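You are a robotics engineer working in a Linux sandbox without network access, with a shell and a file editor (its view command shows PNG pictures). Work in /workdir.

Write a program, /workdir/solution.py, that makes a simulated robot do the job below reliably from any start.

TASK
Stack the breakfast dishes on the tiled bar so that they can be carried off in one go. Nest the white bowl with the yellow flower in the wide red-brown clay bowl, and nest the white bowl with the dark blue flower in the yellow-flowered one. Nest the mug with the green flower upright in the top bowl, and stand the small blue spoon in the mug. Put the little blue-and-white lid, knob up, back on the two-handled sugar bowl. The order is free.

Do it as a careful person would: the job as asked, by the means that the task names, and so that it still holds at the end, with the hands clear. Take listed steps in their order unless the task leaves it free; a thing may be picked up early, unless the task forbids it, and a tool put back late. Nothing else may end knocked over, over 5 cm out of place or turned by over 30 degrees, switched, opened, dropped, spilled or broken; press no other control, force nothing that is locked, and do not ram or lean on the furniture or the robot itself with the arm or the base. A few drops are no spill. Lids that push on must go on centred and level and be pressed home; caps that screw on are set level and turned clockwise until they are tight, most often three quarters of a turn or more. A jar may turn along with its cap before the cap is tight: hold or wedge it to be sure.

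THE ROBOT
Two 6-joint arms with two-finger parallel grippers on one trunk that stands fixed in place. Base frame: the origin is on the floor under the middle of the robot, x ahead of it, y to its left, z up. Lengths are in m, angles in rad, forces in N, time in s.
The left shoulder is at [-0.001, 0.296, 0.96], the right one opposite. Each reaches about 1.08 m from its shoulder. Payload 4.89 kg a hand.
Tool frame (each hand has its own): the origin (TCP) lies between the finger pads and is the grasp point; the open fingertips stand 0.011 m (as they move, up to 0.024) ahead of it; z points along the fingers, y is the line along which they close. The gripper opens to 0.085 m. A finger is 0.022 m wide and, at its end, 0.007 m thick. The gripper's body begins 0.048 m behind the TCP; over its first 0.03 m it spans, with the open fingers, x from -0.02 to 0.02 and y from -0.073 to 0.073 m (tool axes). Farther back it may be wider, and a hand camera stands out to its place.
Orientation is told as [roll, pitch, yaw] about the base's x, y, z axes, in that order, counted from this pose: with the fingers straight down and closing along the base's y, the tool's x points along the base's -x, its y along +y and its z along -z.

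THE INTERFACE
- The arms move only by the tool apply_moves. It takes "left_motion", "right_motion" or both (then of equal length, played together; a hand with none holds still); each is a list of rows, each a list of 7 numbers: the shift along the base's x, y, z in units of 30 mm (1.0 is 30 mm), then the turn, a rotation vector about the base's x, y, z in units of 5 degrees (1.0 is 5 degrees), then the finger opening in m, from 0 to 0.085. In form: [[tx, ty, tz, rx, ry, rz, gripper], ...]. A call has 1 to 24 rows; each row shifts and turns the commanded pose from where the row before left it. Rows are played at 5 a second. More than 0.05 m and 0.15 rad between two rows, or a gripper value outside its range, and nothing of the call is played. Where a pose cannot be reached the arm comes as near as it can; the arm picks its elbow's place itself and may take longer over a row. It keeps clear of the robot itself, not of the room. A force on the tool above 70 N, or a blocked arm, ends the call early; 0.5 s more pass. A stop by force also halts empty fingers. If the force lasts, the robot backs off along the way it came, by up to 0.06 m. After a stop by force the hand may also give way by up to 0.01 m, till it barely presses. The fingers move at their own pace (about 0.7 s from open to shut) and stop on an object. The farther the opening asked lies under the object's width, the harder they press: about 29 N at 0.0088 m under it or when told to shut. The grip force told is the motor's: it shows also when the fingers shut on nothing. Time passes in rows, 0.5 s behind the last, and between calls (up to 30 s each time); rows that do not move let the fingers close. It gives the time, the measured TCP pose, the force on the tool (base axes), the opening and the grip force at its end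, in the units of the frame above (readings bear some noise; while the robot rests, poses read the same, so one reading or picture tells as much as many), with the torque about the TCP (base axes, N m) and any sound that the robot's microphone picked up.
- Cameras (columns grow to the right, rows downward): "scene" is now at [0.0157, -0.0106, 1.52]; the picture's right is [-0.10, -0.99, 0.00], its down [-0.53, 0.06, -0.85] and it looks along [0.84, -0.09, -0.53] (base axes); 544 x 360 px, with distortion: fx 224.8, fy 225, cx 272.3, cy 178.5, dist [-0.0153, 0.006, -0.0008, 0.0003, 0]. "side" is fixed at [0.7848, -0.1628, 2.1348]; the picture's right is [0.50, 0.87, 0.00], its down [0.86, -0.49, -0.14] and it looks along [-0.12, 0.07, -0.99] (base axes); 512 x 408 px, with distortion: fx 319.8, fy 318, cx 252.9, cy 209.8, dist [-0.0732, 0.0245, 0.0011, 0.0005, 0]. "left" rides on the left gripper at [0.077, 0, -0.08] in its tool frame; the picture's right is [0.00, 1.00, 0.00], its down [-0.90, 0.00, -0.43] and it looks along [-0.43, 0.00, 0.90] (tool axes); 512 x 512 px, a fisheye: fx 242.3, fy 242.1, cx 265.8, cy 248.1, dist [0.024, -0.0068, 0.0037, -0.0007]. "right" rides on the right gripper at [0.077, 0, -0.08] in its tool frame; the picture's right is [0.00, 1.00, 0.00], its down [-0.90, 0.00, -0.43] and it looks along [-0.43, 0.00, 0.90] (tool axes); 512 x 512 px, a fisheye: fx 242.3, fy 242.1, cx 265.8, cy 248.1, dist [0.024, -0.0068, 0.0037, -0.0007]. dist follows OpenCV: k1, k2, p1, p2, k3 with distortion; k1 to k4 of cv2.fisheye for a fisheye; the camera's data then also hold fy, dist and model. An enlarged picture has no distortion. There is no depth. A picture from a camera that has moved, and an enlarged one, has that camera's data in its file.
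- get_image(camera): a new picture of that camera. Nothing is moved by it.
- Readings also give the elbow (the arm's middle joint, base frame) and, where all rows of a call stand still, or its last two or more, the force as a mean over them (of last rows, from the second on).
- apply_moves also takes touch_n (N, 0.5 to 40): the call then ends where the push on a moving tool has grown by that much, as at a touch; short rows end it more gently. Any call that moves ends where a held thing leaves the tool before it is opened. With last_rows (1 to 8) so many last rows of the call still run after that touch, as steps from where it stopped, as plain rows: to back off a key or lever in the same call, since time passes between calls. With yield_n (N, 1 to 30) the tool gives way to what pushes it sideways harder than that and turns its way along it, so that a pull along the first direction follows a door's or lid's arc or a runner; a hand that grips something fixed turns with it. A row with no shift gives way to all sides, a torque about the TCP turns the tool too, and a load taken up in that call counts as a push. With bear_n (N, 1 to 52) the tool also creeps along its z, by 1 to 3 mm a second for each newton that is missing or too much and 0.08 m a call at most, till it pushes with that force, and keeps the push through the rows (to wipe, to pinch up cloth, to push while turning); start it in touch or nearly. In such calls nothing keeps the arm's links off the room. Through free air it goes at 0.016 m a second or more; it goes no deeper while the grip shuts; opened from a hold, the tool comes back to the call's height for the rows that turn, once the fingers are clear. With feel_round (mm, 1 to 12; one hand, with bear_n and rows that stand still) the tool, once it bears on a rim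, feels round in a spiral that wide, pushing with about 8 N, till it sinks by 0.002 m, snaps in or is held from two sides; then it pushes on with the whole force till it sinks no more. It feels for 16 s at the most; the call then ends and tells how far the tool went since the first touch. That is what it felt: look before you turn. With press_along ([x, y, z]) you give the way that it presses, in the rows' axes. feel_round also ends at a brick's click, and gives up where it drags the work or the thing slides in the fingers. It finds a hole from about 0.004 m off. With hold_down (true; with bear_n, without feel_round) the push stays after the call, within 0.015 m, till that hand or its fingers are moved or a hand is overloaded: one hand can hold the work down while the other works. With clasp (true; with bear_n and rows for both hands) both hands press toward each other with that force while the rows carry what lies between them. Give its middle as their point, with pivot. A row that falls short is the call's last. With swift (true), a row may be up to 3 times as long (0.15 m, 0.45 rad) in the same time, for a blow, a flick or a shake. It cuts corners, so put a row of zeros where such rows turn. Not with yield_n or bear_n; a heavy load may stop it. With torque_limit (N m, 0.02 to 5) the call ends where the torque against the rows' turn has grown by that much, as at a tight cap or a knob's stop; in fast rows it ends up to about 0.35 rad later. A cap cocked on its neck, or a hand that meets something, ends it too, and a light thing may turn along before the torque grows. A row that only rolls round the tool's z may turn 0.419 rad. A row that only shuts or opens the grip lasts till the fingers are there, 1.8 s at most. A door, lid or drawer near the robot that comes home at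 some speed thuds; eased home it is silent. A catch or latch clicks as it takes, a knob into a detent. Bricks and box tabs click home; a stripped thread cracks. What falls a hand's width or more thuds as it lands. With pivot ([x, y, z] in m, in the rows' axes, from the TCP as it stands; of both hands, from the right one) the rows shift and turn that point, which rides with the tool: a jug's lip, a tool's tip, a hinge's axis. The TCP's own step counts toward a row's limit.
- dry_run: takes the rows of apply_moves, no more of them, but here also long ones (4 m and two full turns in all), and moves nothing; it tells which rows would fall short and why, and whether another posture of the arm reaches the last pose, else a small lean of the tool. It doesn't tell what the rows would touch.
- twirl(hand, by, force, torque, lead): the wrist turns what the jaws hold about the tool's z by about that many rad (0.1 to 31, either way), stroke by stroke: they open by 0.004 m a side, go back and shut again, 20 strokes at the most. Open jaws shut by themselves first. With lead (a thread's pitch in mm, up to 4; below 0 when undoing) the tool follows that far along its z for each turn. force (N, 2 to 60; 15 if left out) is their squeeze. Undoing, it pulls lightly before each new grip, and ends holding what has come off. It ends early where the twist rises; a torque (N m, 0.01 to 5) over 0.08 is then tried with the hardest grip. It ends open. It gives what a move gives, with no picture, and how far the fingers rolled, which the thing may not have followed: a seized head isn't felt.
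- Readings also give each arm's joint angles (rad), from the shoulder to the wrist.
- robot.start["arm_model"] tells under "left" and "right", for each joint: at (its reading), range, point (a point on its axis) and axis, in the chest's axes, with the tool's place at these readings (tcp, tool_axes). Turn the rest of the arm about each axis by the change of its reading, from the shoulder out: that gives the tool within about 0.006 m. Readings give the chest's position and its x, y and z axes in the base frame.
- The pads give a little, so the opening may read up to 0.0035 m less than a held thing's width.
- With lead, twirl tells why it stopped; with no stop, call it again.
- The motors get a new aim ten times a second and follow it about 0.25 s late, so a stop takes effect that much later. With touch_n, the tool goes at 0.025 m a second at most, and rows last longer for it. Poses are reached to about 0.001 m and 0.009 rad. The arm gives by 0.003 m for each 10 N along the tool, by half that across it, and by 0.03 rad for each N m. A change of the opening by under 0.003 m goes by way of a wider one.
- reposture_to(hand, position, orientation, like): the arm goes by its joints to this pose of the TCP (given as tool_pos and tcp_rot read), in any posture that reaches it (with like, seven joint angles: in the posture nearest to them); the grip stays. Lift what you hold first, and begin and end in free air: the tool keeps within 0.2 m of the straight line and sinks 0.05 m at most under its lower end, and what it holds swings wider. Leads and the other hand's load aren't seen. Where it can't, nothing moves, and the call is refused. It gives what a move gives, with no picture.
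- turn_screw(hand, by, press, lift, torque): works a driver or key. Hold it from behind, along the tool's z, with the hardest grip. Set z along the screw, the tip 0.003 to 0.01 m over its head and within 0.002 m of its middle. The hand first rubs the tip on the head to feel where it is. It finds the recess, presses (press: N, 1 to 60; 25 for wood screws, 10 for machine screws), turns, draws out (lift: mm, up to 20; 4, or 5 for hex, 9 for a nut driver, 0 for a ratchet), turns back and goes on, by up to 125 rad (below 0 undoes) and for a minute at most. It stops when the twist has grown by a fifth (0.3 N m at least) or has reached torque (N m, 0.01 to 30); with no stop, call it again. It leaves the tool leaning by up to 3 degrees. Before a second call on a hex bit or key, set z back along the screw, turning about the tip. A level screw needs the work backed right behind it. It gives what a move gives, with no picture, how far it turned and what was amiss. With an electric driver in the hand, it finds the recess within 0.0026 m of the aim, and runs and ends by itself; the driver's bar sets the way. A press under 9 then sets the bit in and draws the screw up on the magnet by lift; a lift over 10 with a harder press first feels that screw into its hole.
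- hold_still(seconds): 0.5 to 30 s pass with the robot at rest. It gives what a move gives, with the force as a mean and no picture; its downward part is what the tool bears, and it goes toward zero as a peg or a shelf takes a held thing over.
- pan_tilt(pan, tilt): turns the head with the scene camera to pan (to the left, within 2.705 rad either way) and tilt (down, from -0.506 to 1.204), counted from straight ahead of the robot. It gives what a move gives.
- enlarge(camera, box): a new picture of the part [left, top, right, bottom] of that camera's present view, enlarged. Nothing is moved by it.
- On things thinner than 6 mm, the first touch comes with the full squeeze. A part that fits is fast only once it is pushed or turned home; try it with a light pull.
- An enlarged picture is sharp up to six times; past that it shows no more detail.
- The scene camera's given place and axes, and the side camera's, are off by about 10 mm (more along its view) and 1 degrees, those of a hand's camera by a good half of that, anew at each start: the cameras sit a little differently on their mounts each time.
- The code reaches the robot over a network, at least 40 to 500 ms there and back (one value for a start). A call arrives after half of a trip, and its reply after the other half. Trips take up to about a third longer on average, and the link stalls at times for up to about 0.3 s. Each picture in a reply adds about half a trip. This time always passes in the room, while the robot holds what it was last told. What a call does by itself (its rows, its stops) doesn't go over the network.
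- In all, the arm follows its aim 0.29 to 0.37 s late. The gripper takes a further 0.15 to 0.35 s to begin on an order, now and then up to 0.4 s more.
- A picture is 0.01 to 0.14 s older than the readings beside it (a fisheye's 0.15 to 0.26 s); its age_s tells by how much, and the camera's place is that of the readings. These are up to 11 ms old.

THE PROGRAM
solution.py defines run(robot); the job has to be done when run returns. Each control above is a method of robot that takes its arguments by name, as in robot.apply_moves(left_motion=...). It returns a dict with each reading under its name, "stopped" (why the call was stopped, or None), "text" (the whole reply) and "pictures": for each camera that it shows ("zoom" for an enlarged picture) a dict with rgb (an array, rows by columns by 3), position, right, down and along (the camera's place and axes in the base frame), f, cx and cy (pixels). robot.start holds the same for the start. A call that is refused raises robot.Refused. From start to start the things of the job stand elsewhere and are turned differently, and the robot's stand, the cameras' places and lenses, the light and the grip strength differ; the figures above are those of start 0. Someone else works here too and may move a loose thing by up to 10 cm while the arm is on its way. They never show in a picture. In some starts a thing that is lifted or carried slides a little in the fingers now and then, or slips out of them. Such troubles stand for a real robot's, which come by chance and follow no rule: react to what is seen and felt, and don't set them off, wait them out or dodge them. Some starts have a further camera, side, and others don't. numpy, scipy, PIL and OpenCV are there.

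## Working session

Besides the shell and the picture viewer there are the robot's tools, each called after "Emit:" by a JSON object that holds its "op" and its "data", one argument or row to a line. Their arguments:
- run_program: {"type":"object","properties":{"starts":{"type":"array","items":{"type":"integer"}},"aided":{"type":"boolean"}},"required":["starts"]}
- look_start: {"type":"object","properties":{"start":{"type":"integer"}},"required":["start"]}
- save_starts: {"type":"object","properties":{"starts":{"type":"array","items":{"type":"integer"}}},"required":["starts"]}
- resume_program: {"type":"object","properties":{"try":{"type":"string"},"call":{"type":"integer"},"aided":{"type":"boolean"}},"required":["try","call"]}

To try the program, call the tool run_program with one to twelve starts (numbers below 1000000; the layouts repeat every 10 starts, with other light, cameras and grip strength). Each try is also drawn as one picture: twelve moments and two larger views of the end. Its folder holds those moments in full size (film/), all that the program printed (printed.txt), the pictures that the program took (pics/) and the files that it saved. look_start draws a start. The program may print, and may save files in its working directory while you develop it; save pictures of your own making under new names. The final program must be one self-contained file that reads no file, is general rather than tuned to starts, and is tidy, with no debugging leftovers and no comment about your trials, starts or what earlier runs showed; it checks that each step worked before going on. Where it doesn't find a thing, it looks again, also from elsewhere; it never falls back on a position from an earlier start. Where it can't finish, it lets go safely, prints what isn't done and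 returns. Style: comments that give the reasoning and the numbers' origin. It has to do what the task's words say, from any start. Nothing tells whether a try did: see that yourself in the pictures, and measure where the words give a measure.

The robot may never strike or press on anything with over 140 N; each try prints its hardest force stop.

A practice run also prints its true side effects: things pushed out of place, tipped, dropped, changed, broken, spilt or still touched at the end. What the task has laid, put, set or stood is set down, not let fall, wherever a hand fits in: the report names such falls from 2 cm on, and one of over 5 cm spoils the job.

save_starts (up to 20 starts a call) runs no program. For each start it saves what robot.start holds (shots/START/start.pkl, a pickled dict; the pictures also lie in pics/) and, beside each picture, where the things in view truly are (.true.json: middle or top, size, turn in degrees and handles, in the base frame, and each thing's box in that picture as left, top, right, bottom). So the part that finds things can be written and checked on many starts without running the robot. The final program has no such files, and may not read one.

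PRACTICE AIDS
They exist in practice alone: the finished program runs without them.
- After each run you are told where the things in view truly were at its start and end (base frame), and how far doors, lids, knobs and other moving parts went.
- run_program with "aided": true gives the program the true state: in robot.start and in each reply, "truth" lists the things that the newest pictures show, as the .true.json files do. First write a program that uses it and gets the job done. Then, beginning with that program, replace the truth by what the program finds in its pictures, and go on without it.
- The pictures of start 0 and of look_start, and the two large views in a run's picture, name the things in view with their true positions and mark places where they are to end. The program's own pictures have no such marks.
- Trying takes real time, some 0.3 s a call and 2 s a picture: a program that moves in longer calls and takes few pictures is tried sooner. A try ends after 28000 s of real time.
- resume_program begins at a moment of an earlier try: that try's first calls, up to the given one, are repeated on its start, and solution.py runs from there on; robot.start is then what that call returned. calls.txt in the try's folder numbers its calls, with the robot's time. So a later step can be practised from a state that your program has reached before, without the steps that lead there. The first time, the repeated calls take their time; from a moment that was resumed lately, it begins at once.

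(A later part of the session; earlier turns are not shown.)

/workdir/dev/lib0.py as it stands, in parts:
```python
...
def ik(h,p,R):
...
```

View /tmp/a.png

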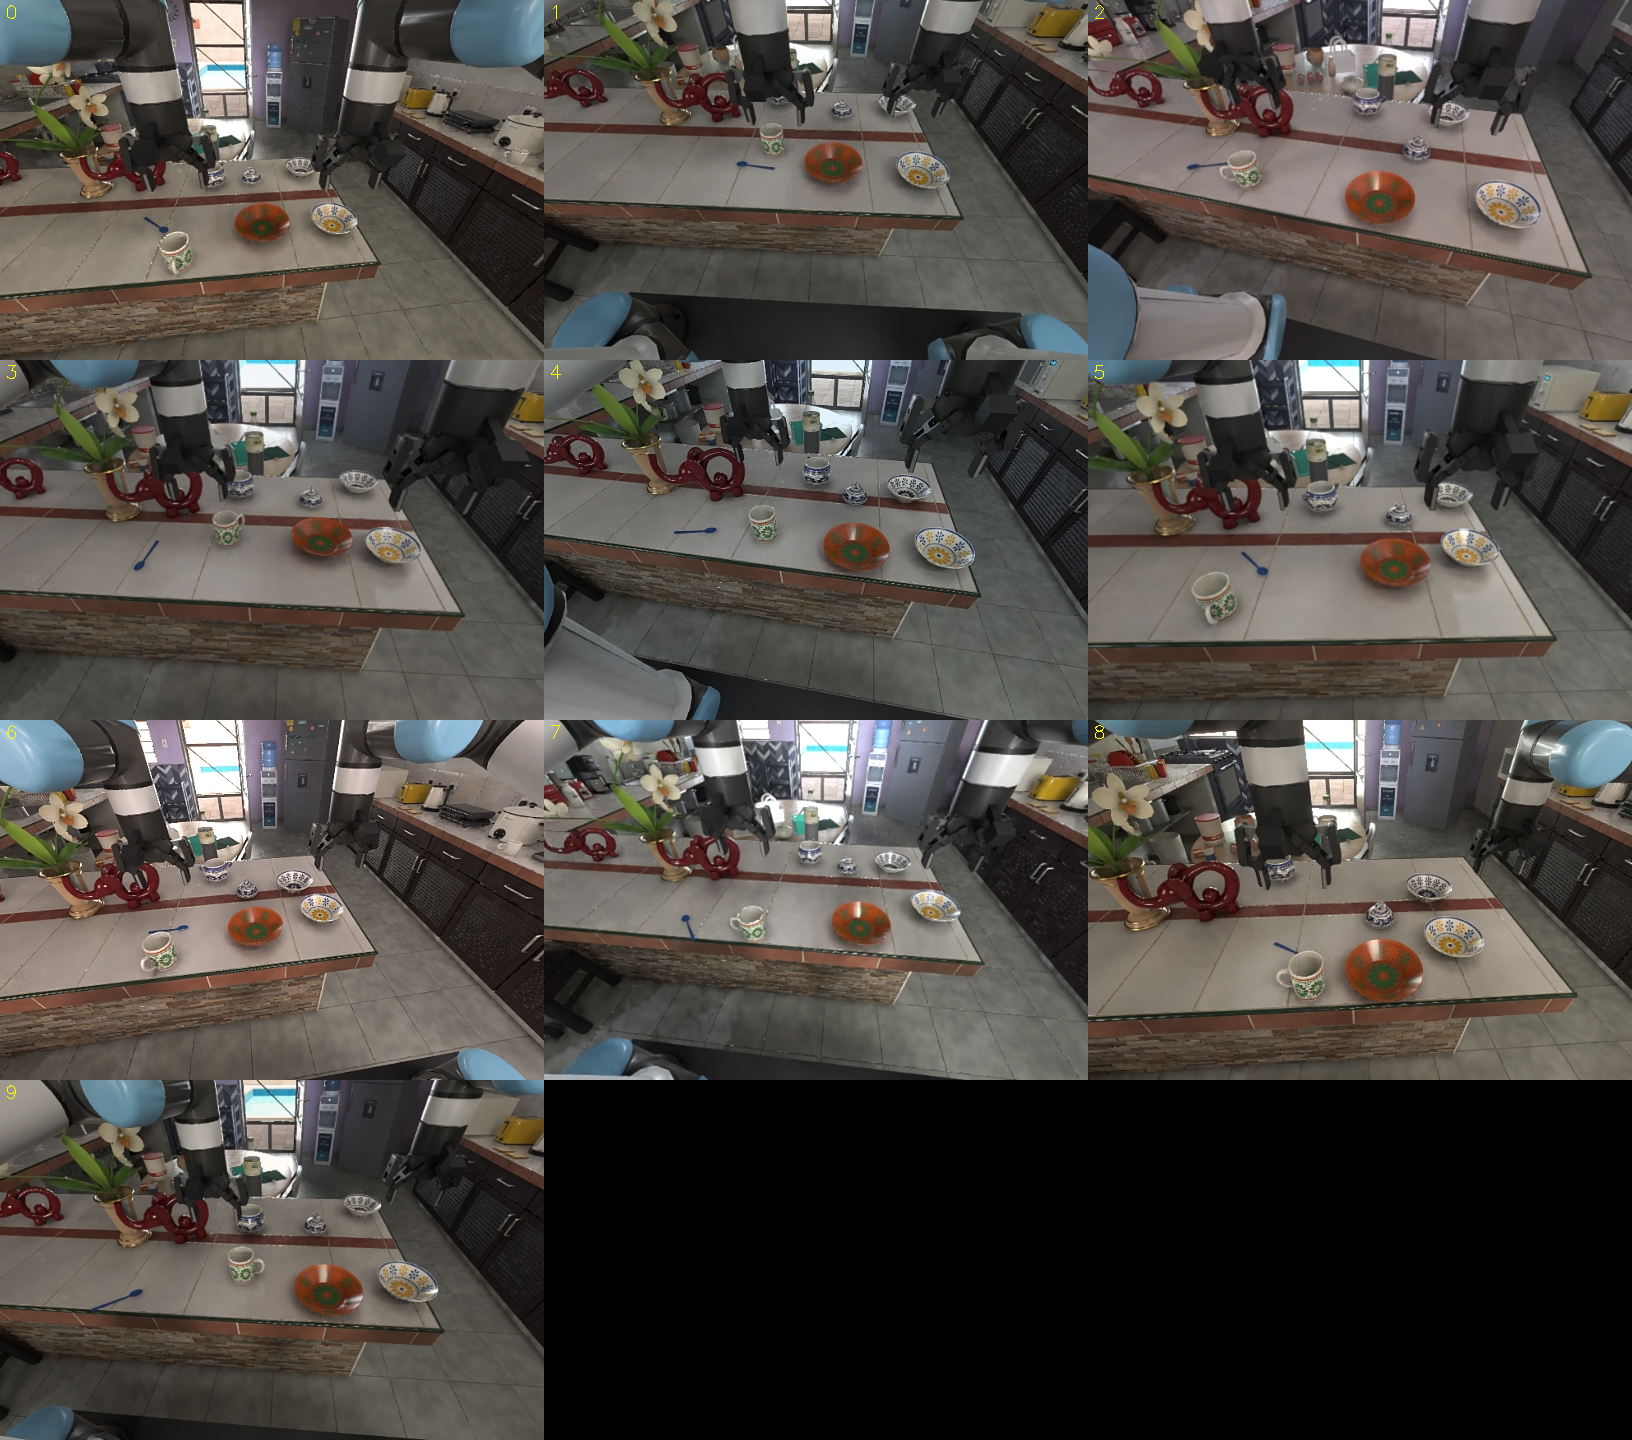

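View /tmp/b.png

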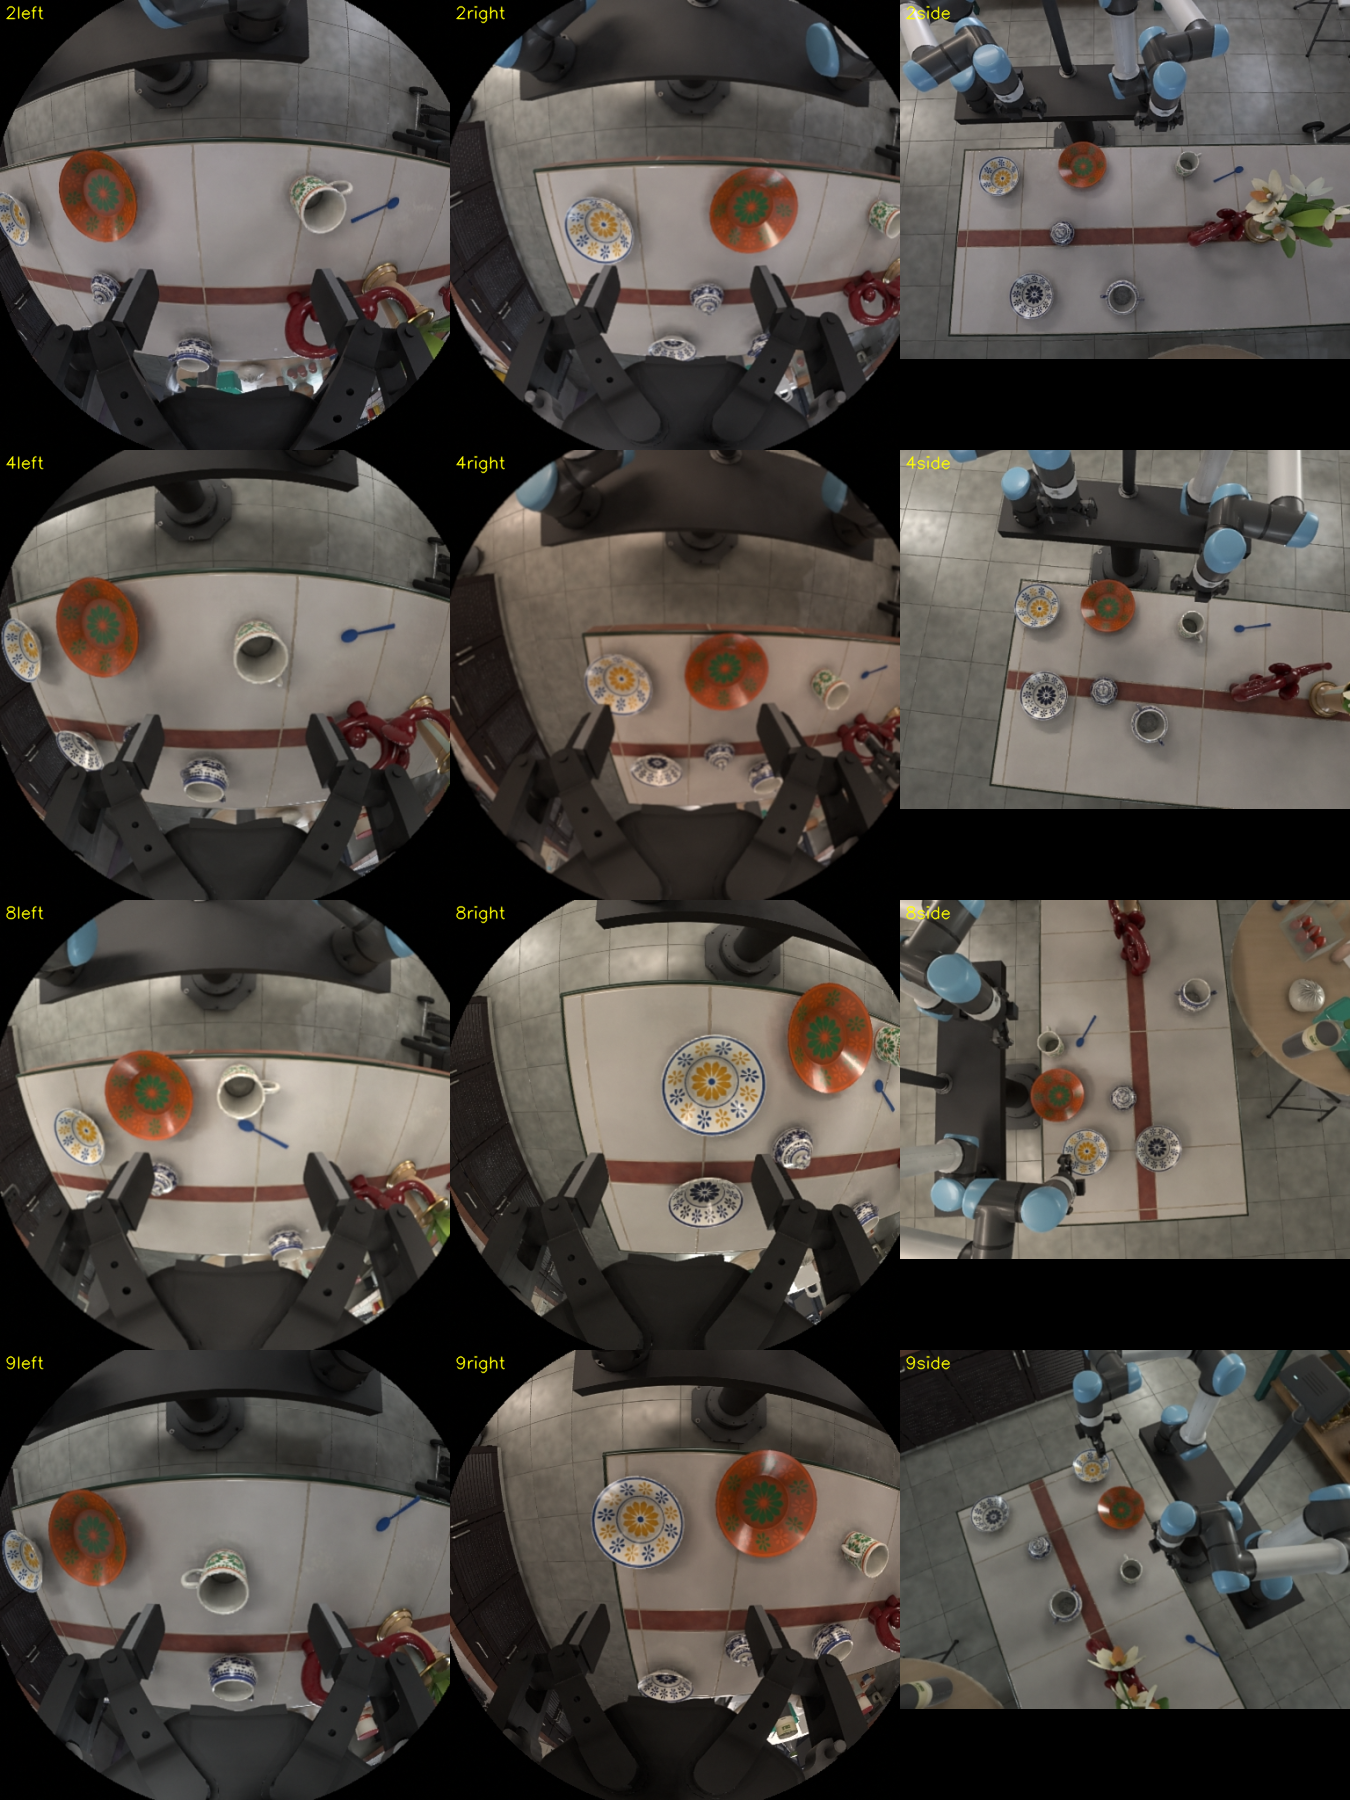

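```bash
mkdir -p /workdir/src && cd /workdir && cat > src/10_geometry.py <<'E'
# ---------------------------------------------------------------------------
# Poses (4 x 4 matrices in the base frame; metres and radians throughout)
# ---------------------------------------------------------------------------

UP = np.array([0.0, 0.0, 1.0])
FINGERS_DOWN = np.diag([-1.0, 1.0, -1.0, 1.0])  # the tool at roll = pitch = yaw = 0


def shift(x=0.0, y=0.0, z=0.0):
    """A translation, or an array of them."""
    x, y, z = np.broadcast_arrays(x, y, z)
    pose = np.tile(np.eye(4), x.shape + (1, 1))
    pose[..., 0, 3], pose[..., 1, 3], pose[..., 2, 3] = x, y, z
    return pose


def turn(axis, angle):
    """A rotation about the axis "x", "y" or "z", or an array of them."""
    i, j = {"x": (1, 2), "y": (2, 0), "z": (0, 1)}[axis]
    pose = np.tile(np.eye(4), np.shape(angle) + (1, 1))
    pose[..., i, i] = pose[..., j, j] = np.cos(angle)
    pose[..., j, i] = np.sin(angle)
    pose[..., i, j] = -np.sin(angle)
    return pose


def nudge(step):
    """The pose of a shift (first three numbers) and a rotation vector (last three)."""
    step = np.asarray(step, float)
    pose = shift(step[..., 0], step[..., 1], step[..., 2])
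    pose[..., :3, :3] = Rotation.from_rotvec(step[..., 3:].copy()).as_matrix()
    return pose


def step_between(a, b):
    """The shift and the rotation vector, in base axes, that lead from pose a to pose b."""
    rotation = b[..., :3, :3] @ np.swapaxes(a[..., :3, :3], -1, -2)
    return np.concatenate([b[..., :3, 3] - a[..., :3, 3],
                           Rotation.from_matrix(rotation).as_rotvec()], -1)


def stepped(pose, step):
    """The pose after such a step: the inverse of step_between."""
    change = nudge(step)
    result = change @ pose
    result[..., :3, 3] = pose[..., :3, 3] + change[..., :3, 3]
    return result


def line(a, b, count):
    """Evenly spaced poses from a to b, both included."""
    return stepped(a, np.linspace(0, 1, count)[:, None] * step_between(a, b))


def transform(pose, points):
    """Points (n, 3) of a pose's own frame, told in the base frame."""
    return points @ np.swapaxes(pose[..., :3, :3], -1, -2) + pose[..., None, :3, 3]


def leaning(place, azimuth, lean=0.0, roll=0.0):
    """The tool at a place, its fingers leaning from straight down toward the azimuth."""
    return shift(*place) @ turn("z", azimuth) @ turn("y", -lean) @ turn("z", roll) @ FINGERS_DOWN


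def tilt_of(pose):
    """How far the z axis of a thing is from upright."""
    return np.arccos(np.clip(pose[2, 2], -1, 1))


def distance(a, b):
    """The horizontal distance between two poses."""
    return np.linalg.norm(a[:2, 3] - b[:2, 3])


E
cat > src/20_arm.py <<'E'
# ---------------------------------------------------------------------------
# The arms
# ---------------------------------------------------------------------------

HANDS = ("left", "right")

# The right arm as robot.start["arm_model"] gives it; the left one is its mirror image.
SHOULDER = np.array([0.06, -0.42, 0.96])
UPPER_ARM, FOREARM, WRIST_SIDE, WRIST_AHEAD, WRIST_TO_TCP = 0.425, 0.392, 0.134, 0.1, 0.242
MIRROR = np.diag([1.0, -1.0, 1.0, 1.0])
# The joints' ranges, drawn in so that the elbow stays bent and the middle wrist
# joint stays 20 degrees off the line-up in which the wrist locks.
JOINT_LOW = np.array([-2.0, -1.5, 0.25, -1.05, 0.35, -3.0])
JOINT_HIGH = np.array([2.0, 1.8, 2.6, 4.6, 2.79, 3.0])


def joints_for(hand, tool):
    """The six joint angles that give a tool pose with the elbow up; NaN if out of reach."""
    if hand == "left":
        tool = MIRROR @ tool @ MIRROR
    x, y, z = np.moveaxis(tool[..., :3, 3] - WRIST_TO_TCP * tool[..., :3, 2] - SHOULDER, -1, 0)
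    with np.errstate(invalid="ignore"):
        out = np.sqrt(x * x + y * y - WRIST_SIDE ** 2)
        pan = np.arctan2(y, x) - np.arctan2(WRIST_SIDE, out)
        m = turn("z", -pan) @ tool @ FINGERS_DOWN
        pitch = np.arctan2(m[..., 0, 2], m[..., 2, 2])
        out, z = out - WRIST_AHEAD * np.cos(pitch), z + WRIST_AHEAD * np.sin(pitch)
        elbow = np.arccos((out * out + z * z - UPPER_ARM ** 2 - FOREARM ** 2)
                          / (2 * UPPER_ARM * FOREARM))
        lift = np.arctan2(out, z) - np.arctan2(FOREARM * np.sin(elbow),
                                               UPPER_ARM + FOREARM * np.cos(elbow))
        return np.stack([pan, lift, elbow, lift + elbow - pitch,
                         np.arccos(np.clip(-m[..., 1, 2], -1, 1)),
                         -np.arctan2(m[..., 1, 0], m[..., 1, 1])], -1)


def links_for(hand, joints):
    """The frames of the elbow, the forearm's end, the wrist and the tool."""
    pan, lift, elbow, wrist1, wrist2, wrist3 = np.moveaxis(joints, -1, 0)
    at_elbow = shift(*SHOULDER) @ turn("z", pan) @ turn("y", lift) @ shift(z=UPPER_ARM)
    at_end = at_elbow @ turn("y", elbow) @ shift(z=FOREARM)
    at_wrist = at_end @ turn("y", -wrist1) @ shift(y=WRIST_SIDE)
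    tool = (at_wrist @ shift(x=WRIST_AHEAD) @ turn("x", np.pi / 2 - wrist2) @ turn("z", -wrist3)
            @ FINGERS_DOWN @ shift(z=WRIST_TO_TCP))
    frames = [at_elbow, at_end, at_wrist, tool]
    return [MIRROR @ f @ MIRROR for f in frames] if hand == "left" else frames


E
cat > /tmp/t.py <<'E'
import numpy as np, sys, pickle
from scipy.spatial.transform import Rotation
exec(open('src/10_geometry.py').read()); exec(open('src/20_arm.py').read())
sys.path.insert(0,'dev'); import lib0
for h in HANDS:
    for a in [([.6,-.1,1.1],.3,.5,1.),([.5,.1,1.2],-1,.3,-.4),([.5,.1,1.2],-.6,1.1,0)]:
        T=leaning(*a); q=joints_for(h,T); print(h,np.round(q,3),np.round(lib0.ik(h,T[:3,3],T[:3,:3]),3), abs(links_for(h,q)[3]-T).max())
st=pickle.load(open('shots/0/start.pkl','rb'))
for h in HANDS:
    q=np.delete(st[h+'_joint angles'],2); print([np.round(f[:3,3],3) for f in links_for(h,q)], st[h+'_elbow'],st[h+'_tool_pos'])
print(st['arm_model']['right'])
E
python /tmp/t.py
```

```text
left [0.72  0.498 1.197 1.974 1.992 1.96 ] [0.72  0.498 0.    1.197 1.974 1.992 1.96 ] 1.1102230246251565e-16
left [ 0.29  -0.07   1.578  1.739  1.377 -1.087] [ 0.29  -0.07   0.     1.578  1.739  1.377 -1.087] 2.220446049250313e-16
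left [ 0.228 -0.264  2.223  3.029  1.241 -0.175] [ 0.228 -0.264  0.     2.223  3.029  1.241 -0.175] 2.220446049250313e-16
right [ 0.324  0.086  1.793  2.379  1.583 -0.979] [ 0.324  0.086  0.     1.793  2.379  1.583 -0.979] 2.7755575615628914e-16
right [0.775 0.536 0.744 1.218 1.864 2.184] [0.775 0.536 0.    0.744 1.218 1.864 2.184] 2.220446049250313e-16
right [0.989 0.461 1.179 1.605 2.67  1.61 ] [0.989 0.461 0.    1.179 1.605 2.67  1.61 ] 2.220446049250313e-16
[array([0.022, 0.439, 1.383]), array([0.341, 0.28 , 1.545]), array([0.281, 0.16 , 1.545]), array([0.37 , 0.115, 1.303])] [0.0199, 0.4302, 1.3843] [0.3702, 0.1157, 1.3035]
[array([-0.056, -0.455,  1.367]), array([ 0.277, -0.355,  1.55 ]), array([ 0.238, -0.226,  1.55 ]), array([ 0.334, -0.197,  1.308])] [-0.0568, -0.447, 1.3661] [0.3342, -0.1972, 1.3077]
{'at': [0.29234, -0.28746, 0.0, 1.37549, 1.08839, 1.56992, 0.29269], 'range': [[-2.96706, 2.96706], [-1.65806, 1.95477], [0.0, 0.0], [0.03491, 2.86234], [-1.15192, 4.76475], [-2.96706, 2.96706], [-3.05433, 3.05433]], 'point': [[0.06, -0.42, 0.0], [0.0202, -0.2879, 0.0], [0.0202, -0.2879, 0.0], [-0.0574, -0.448, 0.4076], [0.275, -0.348, 0.5895], [0.2384, -0.2263, 0.5895], [0.3342, -0.1974, 0.4896]], 'axis': [[0.0, 0.0, 1.0], [-0.2883, 0.9576, 0.0], [0.0, 0.0, 0.0], [-0.2883, 0.9576, 0.0], [0.2883, -0.9576, 0.0], [-0.9576, -0.2883, -0.0005], [0.0002, 0.001, -1.0]], 'slides': [False, False, False, False, False, False, False], 'tcp': [0.3342, -0.1973, 0.3476], 'tool_axes': [[-1.0, 0.0003, -0.0002], [0.0003, 1.0, 0.001], [0.0002, 0.001, -1.0]]}
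```

```bash
cd /workdir && cat > /tmp/survey_tail.py <<'E'
import pickle
class A:
    def __init__(s,robot): s.r=robot; s.rep=robot.start; s.log=[('start',robot.start,robot.start)]
    def pose(s,h):
        T=shift(*s.rep[h+'_tool_pos']); T[:3,:3]=Rotation.from_euler('xyz',s.rep[h+'_tcp_rot']).as_matrix(); return T@FINGERS_DOWN
    def go(s,h,goal,g=.085):
        a=s.pose(h); qa,qb=joints_for(h,a),joints_for(h,goal); t=np.linspace(0,1,200)[:,None]
        path=links_for(h,qa+t*(qb-qa))[3]; path[:,2,3]=np.maximum(path[:,2,3],a[2,3]+t[:,0]*(goal[2,3]-a[2,3]))
        st=step_between(path[:-1],path[1:]); L=np.r_[0,np.cumsum(np.maximum(np.linalg.norm(st[:,:3],axis=1)/.04,np.linalg.norm(st[:,3:],axis=1)/.125))]
        n=int(np.ceil(L[-1])); idx=np.searchsorted(L,np.linspace(0,L[-1],n+1)).clip(0,199); p=path[idx]
        st=step_between(p[:-1],p[1:]); rows=[[*map(float,x[:3]/.03),*map(float,np.degrees(x[3:])/5),g] for x in st]+[[0]*6+[g]]*2
        for i in range(0,len(rows),24):
            s.rep=s.r.apply_moves(**{h+'_motion':rows[i:i+24]})
            if s.rep['stopped']: print('STOP',s.rep['stopped'])
        print(h,len(rows),np.round(step_between(s.pose(h),goal),4),np.round(qb,2),s.rep['time'])
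    def shot(s,name,cam):
        r=s.r.get_image(camera=cam); s.log.append((name,r,s.rep))
def run(robot):
    a=A(robot)
    park={'left':leaning((.3,.42,1.3),0),'right':leaning((.3,-.42,1.3),0)}
    a.go('right',park['right'])
    for k,p in enumerate([((.42,.33,1.28),0,0,0),((.45,.2,1.3),1.2,.7,-1.3),((.55,.1,1.22),0,0,-1.9),((.72,.08,1.22),-.2,.45,0),((.6,.05,1.15),0,-.3,0),((.58,.1,1.2),1.,-.3,0),((.5,.1,1.2),0,0,2.)]):
        a.go('left',leaning(*p)); a.shot(f'l{k}','left')
    a.go('left',park['left'])
    a.rep=robot.pan_tilt(pan=.0,tilt=.6); a.shot('s0','scene')
    a.go('left',leaning((.35,.0,1.3),0))
    a.rep=robot.pan_tilt(pan=.55,tilt=.5); a.shot('s1','scene')
    a.go('left',park['left'])
    for k,p in enumerate([((.55,-.2,1.22),0,0,1.9),((.74,-.2,1.22),0,.45,0),((.6,-.15,1.15),0,-.3,0),((.6,-.2,1.2),-1.,-.3,0),((.5,-.2,1.2),0,0,-2.)]):
        a.go('right',leaning(*p),g=[.085,.04,.02,.0,.06][k]); a.shot(f'r{k}','right')
    pickle.dump(a.log,open('log.pkl','wb'))
E
(echo "import numpy as np"; echo "from scipy.spatial.transform import Rotation"; cat src/10_geometry.py src/20_arm.py /tmp/survey_tail.py) > solution.py
python - <<'E'
from solution import *
for h,ps in (('left',[((.42,.33,1.28),0,0,0),((.45,.2,1.3),1.2,.7,-1.3),((.55,.1,1.22),0,0,-1.9),((.72,.08,1.22),-.2,.45,0),((.6,.05,1.15),0,-.3,0),((.58,.1,1.2),1.,-.3,0),((.5,.1,1.2),0,0,2.),((.3,.42,1.3),0),((.35,.0,1.3),0)]),('right',[((.55,-.2,1.22),0,0,1.9),((.74,-.2,1.22),0,.45,0),((.6,-.15,1.15),0,-.3,0),((.6,-.2,1.2),-1.,-.3,0),((.5,-.2,1.2),0,0,-2.)])):
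    for p in ps:
        q=joints_for(h,leaning(*p)); print(h,p,np.round(q,2),[np.round(f[:3,3],2) for f in links_for(h,q)[:3]])
E
```

```text
left ((0.42, 0.33, 1.28), 0, 0, 0) [-0.12 -0.27  1.44  1.17  1.57 -0.12] [array([-0.05,  0.41,  1.37]), array([0.3 , 0.45, 1.52]), array([0.32, 0.32, 1.52])]
left ((0.45, 0.2, 1.3), 1.2, 0.7, -1.3) [0.56 0.01 1.27 1.12 2.26 0.51] [array([0.06, 0.42, 1.38]), array([0.38, 0.22, 1.5 ]), array([0.31, 0.11, 1.5 ])]
left ((0.55, 0.1, 1.22), 0, 0, -1.9) [ 0.35  0.21  1.14  1.35  1.57 -1.55] [array([0.14, 0.39, 1.38]), array([0.5 , 0.26, 1.46]), array([0.46, 0.13, 1.46])]
left ((0.72, 0.08, 1.22), -0.2, 0.45, 0) [0.31 0.35 1.13 1.93 1.62 0.1 ] [array([0.2 , 0.38, 1.36]), array([0.57, 0.26, 1.39]), array([0.53, 0.13, 1.39])]
left ((0.6, 0.05, 1.15), 0, -0.3, 0) [0.36 0.56 0.79 1.06 1.47 0.34] [array([0.27, 0.34, 1.32]), array([0.63, 0.21, 1.41]), array([0.58, 0.08, 1.41])]
left ((0.58, 0.1, 1.2), 1.0, -0.3, 0) [0.22 0.28 1.1  1.28 1.29 1.2 ] [array([0.17, 0.39, 1.37]), array([0.55, 0.31, 1.44]), array([0.52, 0.18, 1.44])]
left ((0.5, 0.1, 1.2), 0, 0, 2.0) [0.38 0.09 1.33 1.42 1.57 2.38] [array([0.1 , 0.41, 1.38]), array([0.46, 0.26, 1.44]), array([0.41, 0.14, 1.44])]
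left ((0.3, 0.42, 1.3), 0) [-0.59 -0.56  1.53  0.97  1.57 -0.59] [array([-0.13,  0.29,  1.32]), array([0.14, 0.48, 1.54]), array([0.22, 0.36, 1.54])]
left ((0.35, 0.0, 1.3), 0) [0.7  0.08 1.08 1.15 1.57 0.7 ] [array([0.09, 0.4 , 1.38]), array([0.36, 0.17, 1.54]), array([0.27, 0.06, 1.54])]
right ((0.55, -0.2, 1.22), 0, 0, 1.9) [ 0.17  0.09  1.28  1.37  1.57 -1.73] [array([ 0.1 , -0.41,  1.38]), array([ 0.47, -0.35,  1.46]), array([ 0.45, -0.22,  1.46])]
right ((0.74, -0.2, 1.22), 0, 0.45, 0) [0.15 0.28 1.22 1.95 1.63 0.13] [array([ 0.18, -0.4 ,  1.37]), array([ 0.56, -0.35,  1.39]), array([ 0.55, -0.21,  1.39])]
right ((0.6, -0.15, 1.15), 0, -0.3, 0) [0.21 0.42 1.   1.12 1.51 0.2 ] [array([ 0.23, -0.38,  1.35]), array([ 0.61, -0.3 ,  1.41]), array([ 0.58, -0.17,  1.41])]
right ((0.6, -0.2, 1.2), -1.0, -0.3, 0) [0.04 0.24 1.14 1.23 1.31 1.02] [array([ 0.16, -0.42,  1.37]), array([ 0.55, -0.4 ,  1.45]), array([ 0.54, -0.26,  1.45])]
right ((0.5, -0.2, 1.2), 0, 0, -2.0) [ 0.19 -0.03  1.46  1.42  1.57  2.19] [array([ 0.05, -0.42,  1.38]), array([ 0.43, -0.35,  1.44]), array([ 0.4 , -0.22,  1.44])]
```

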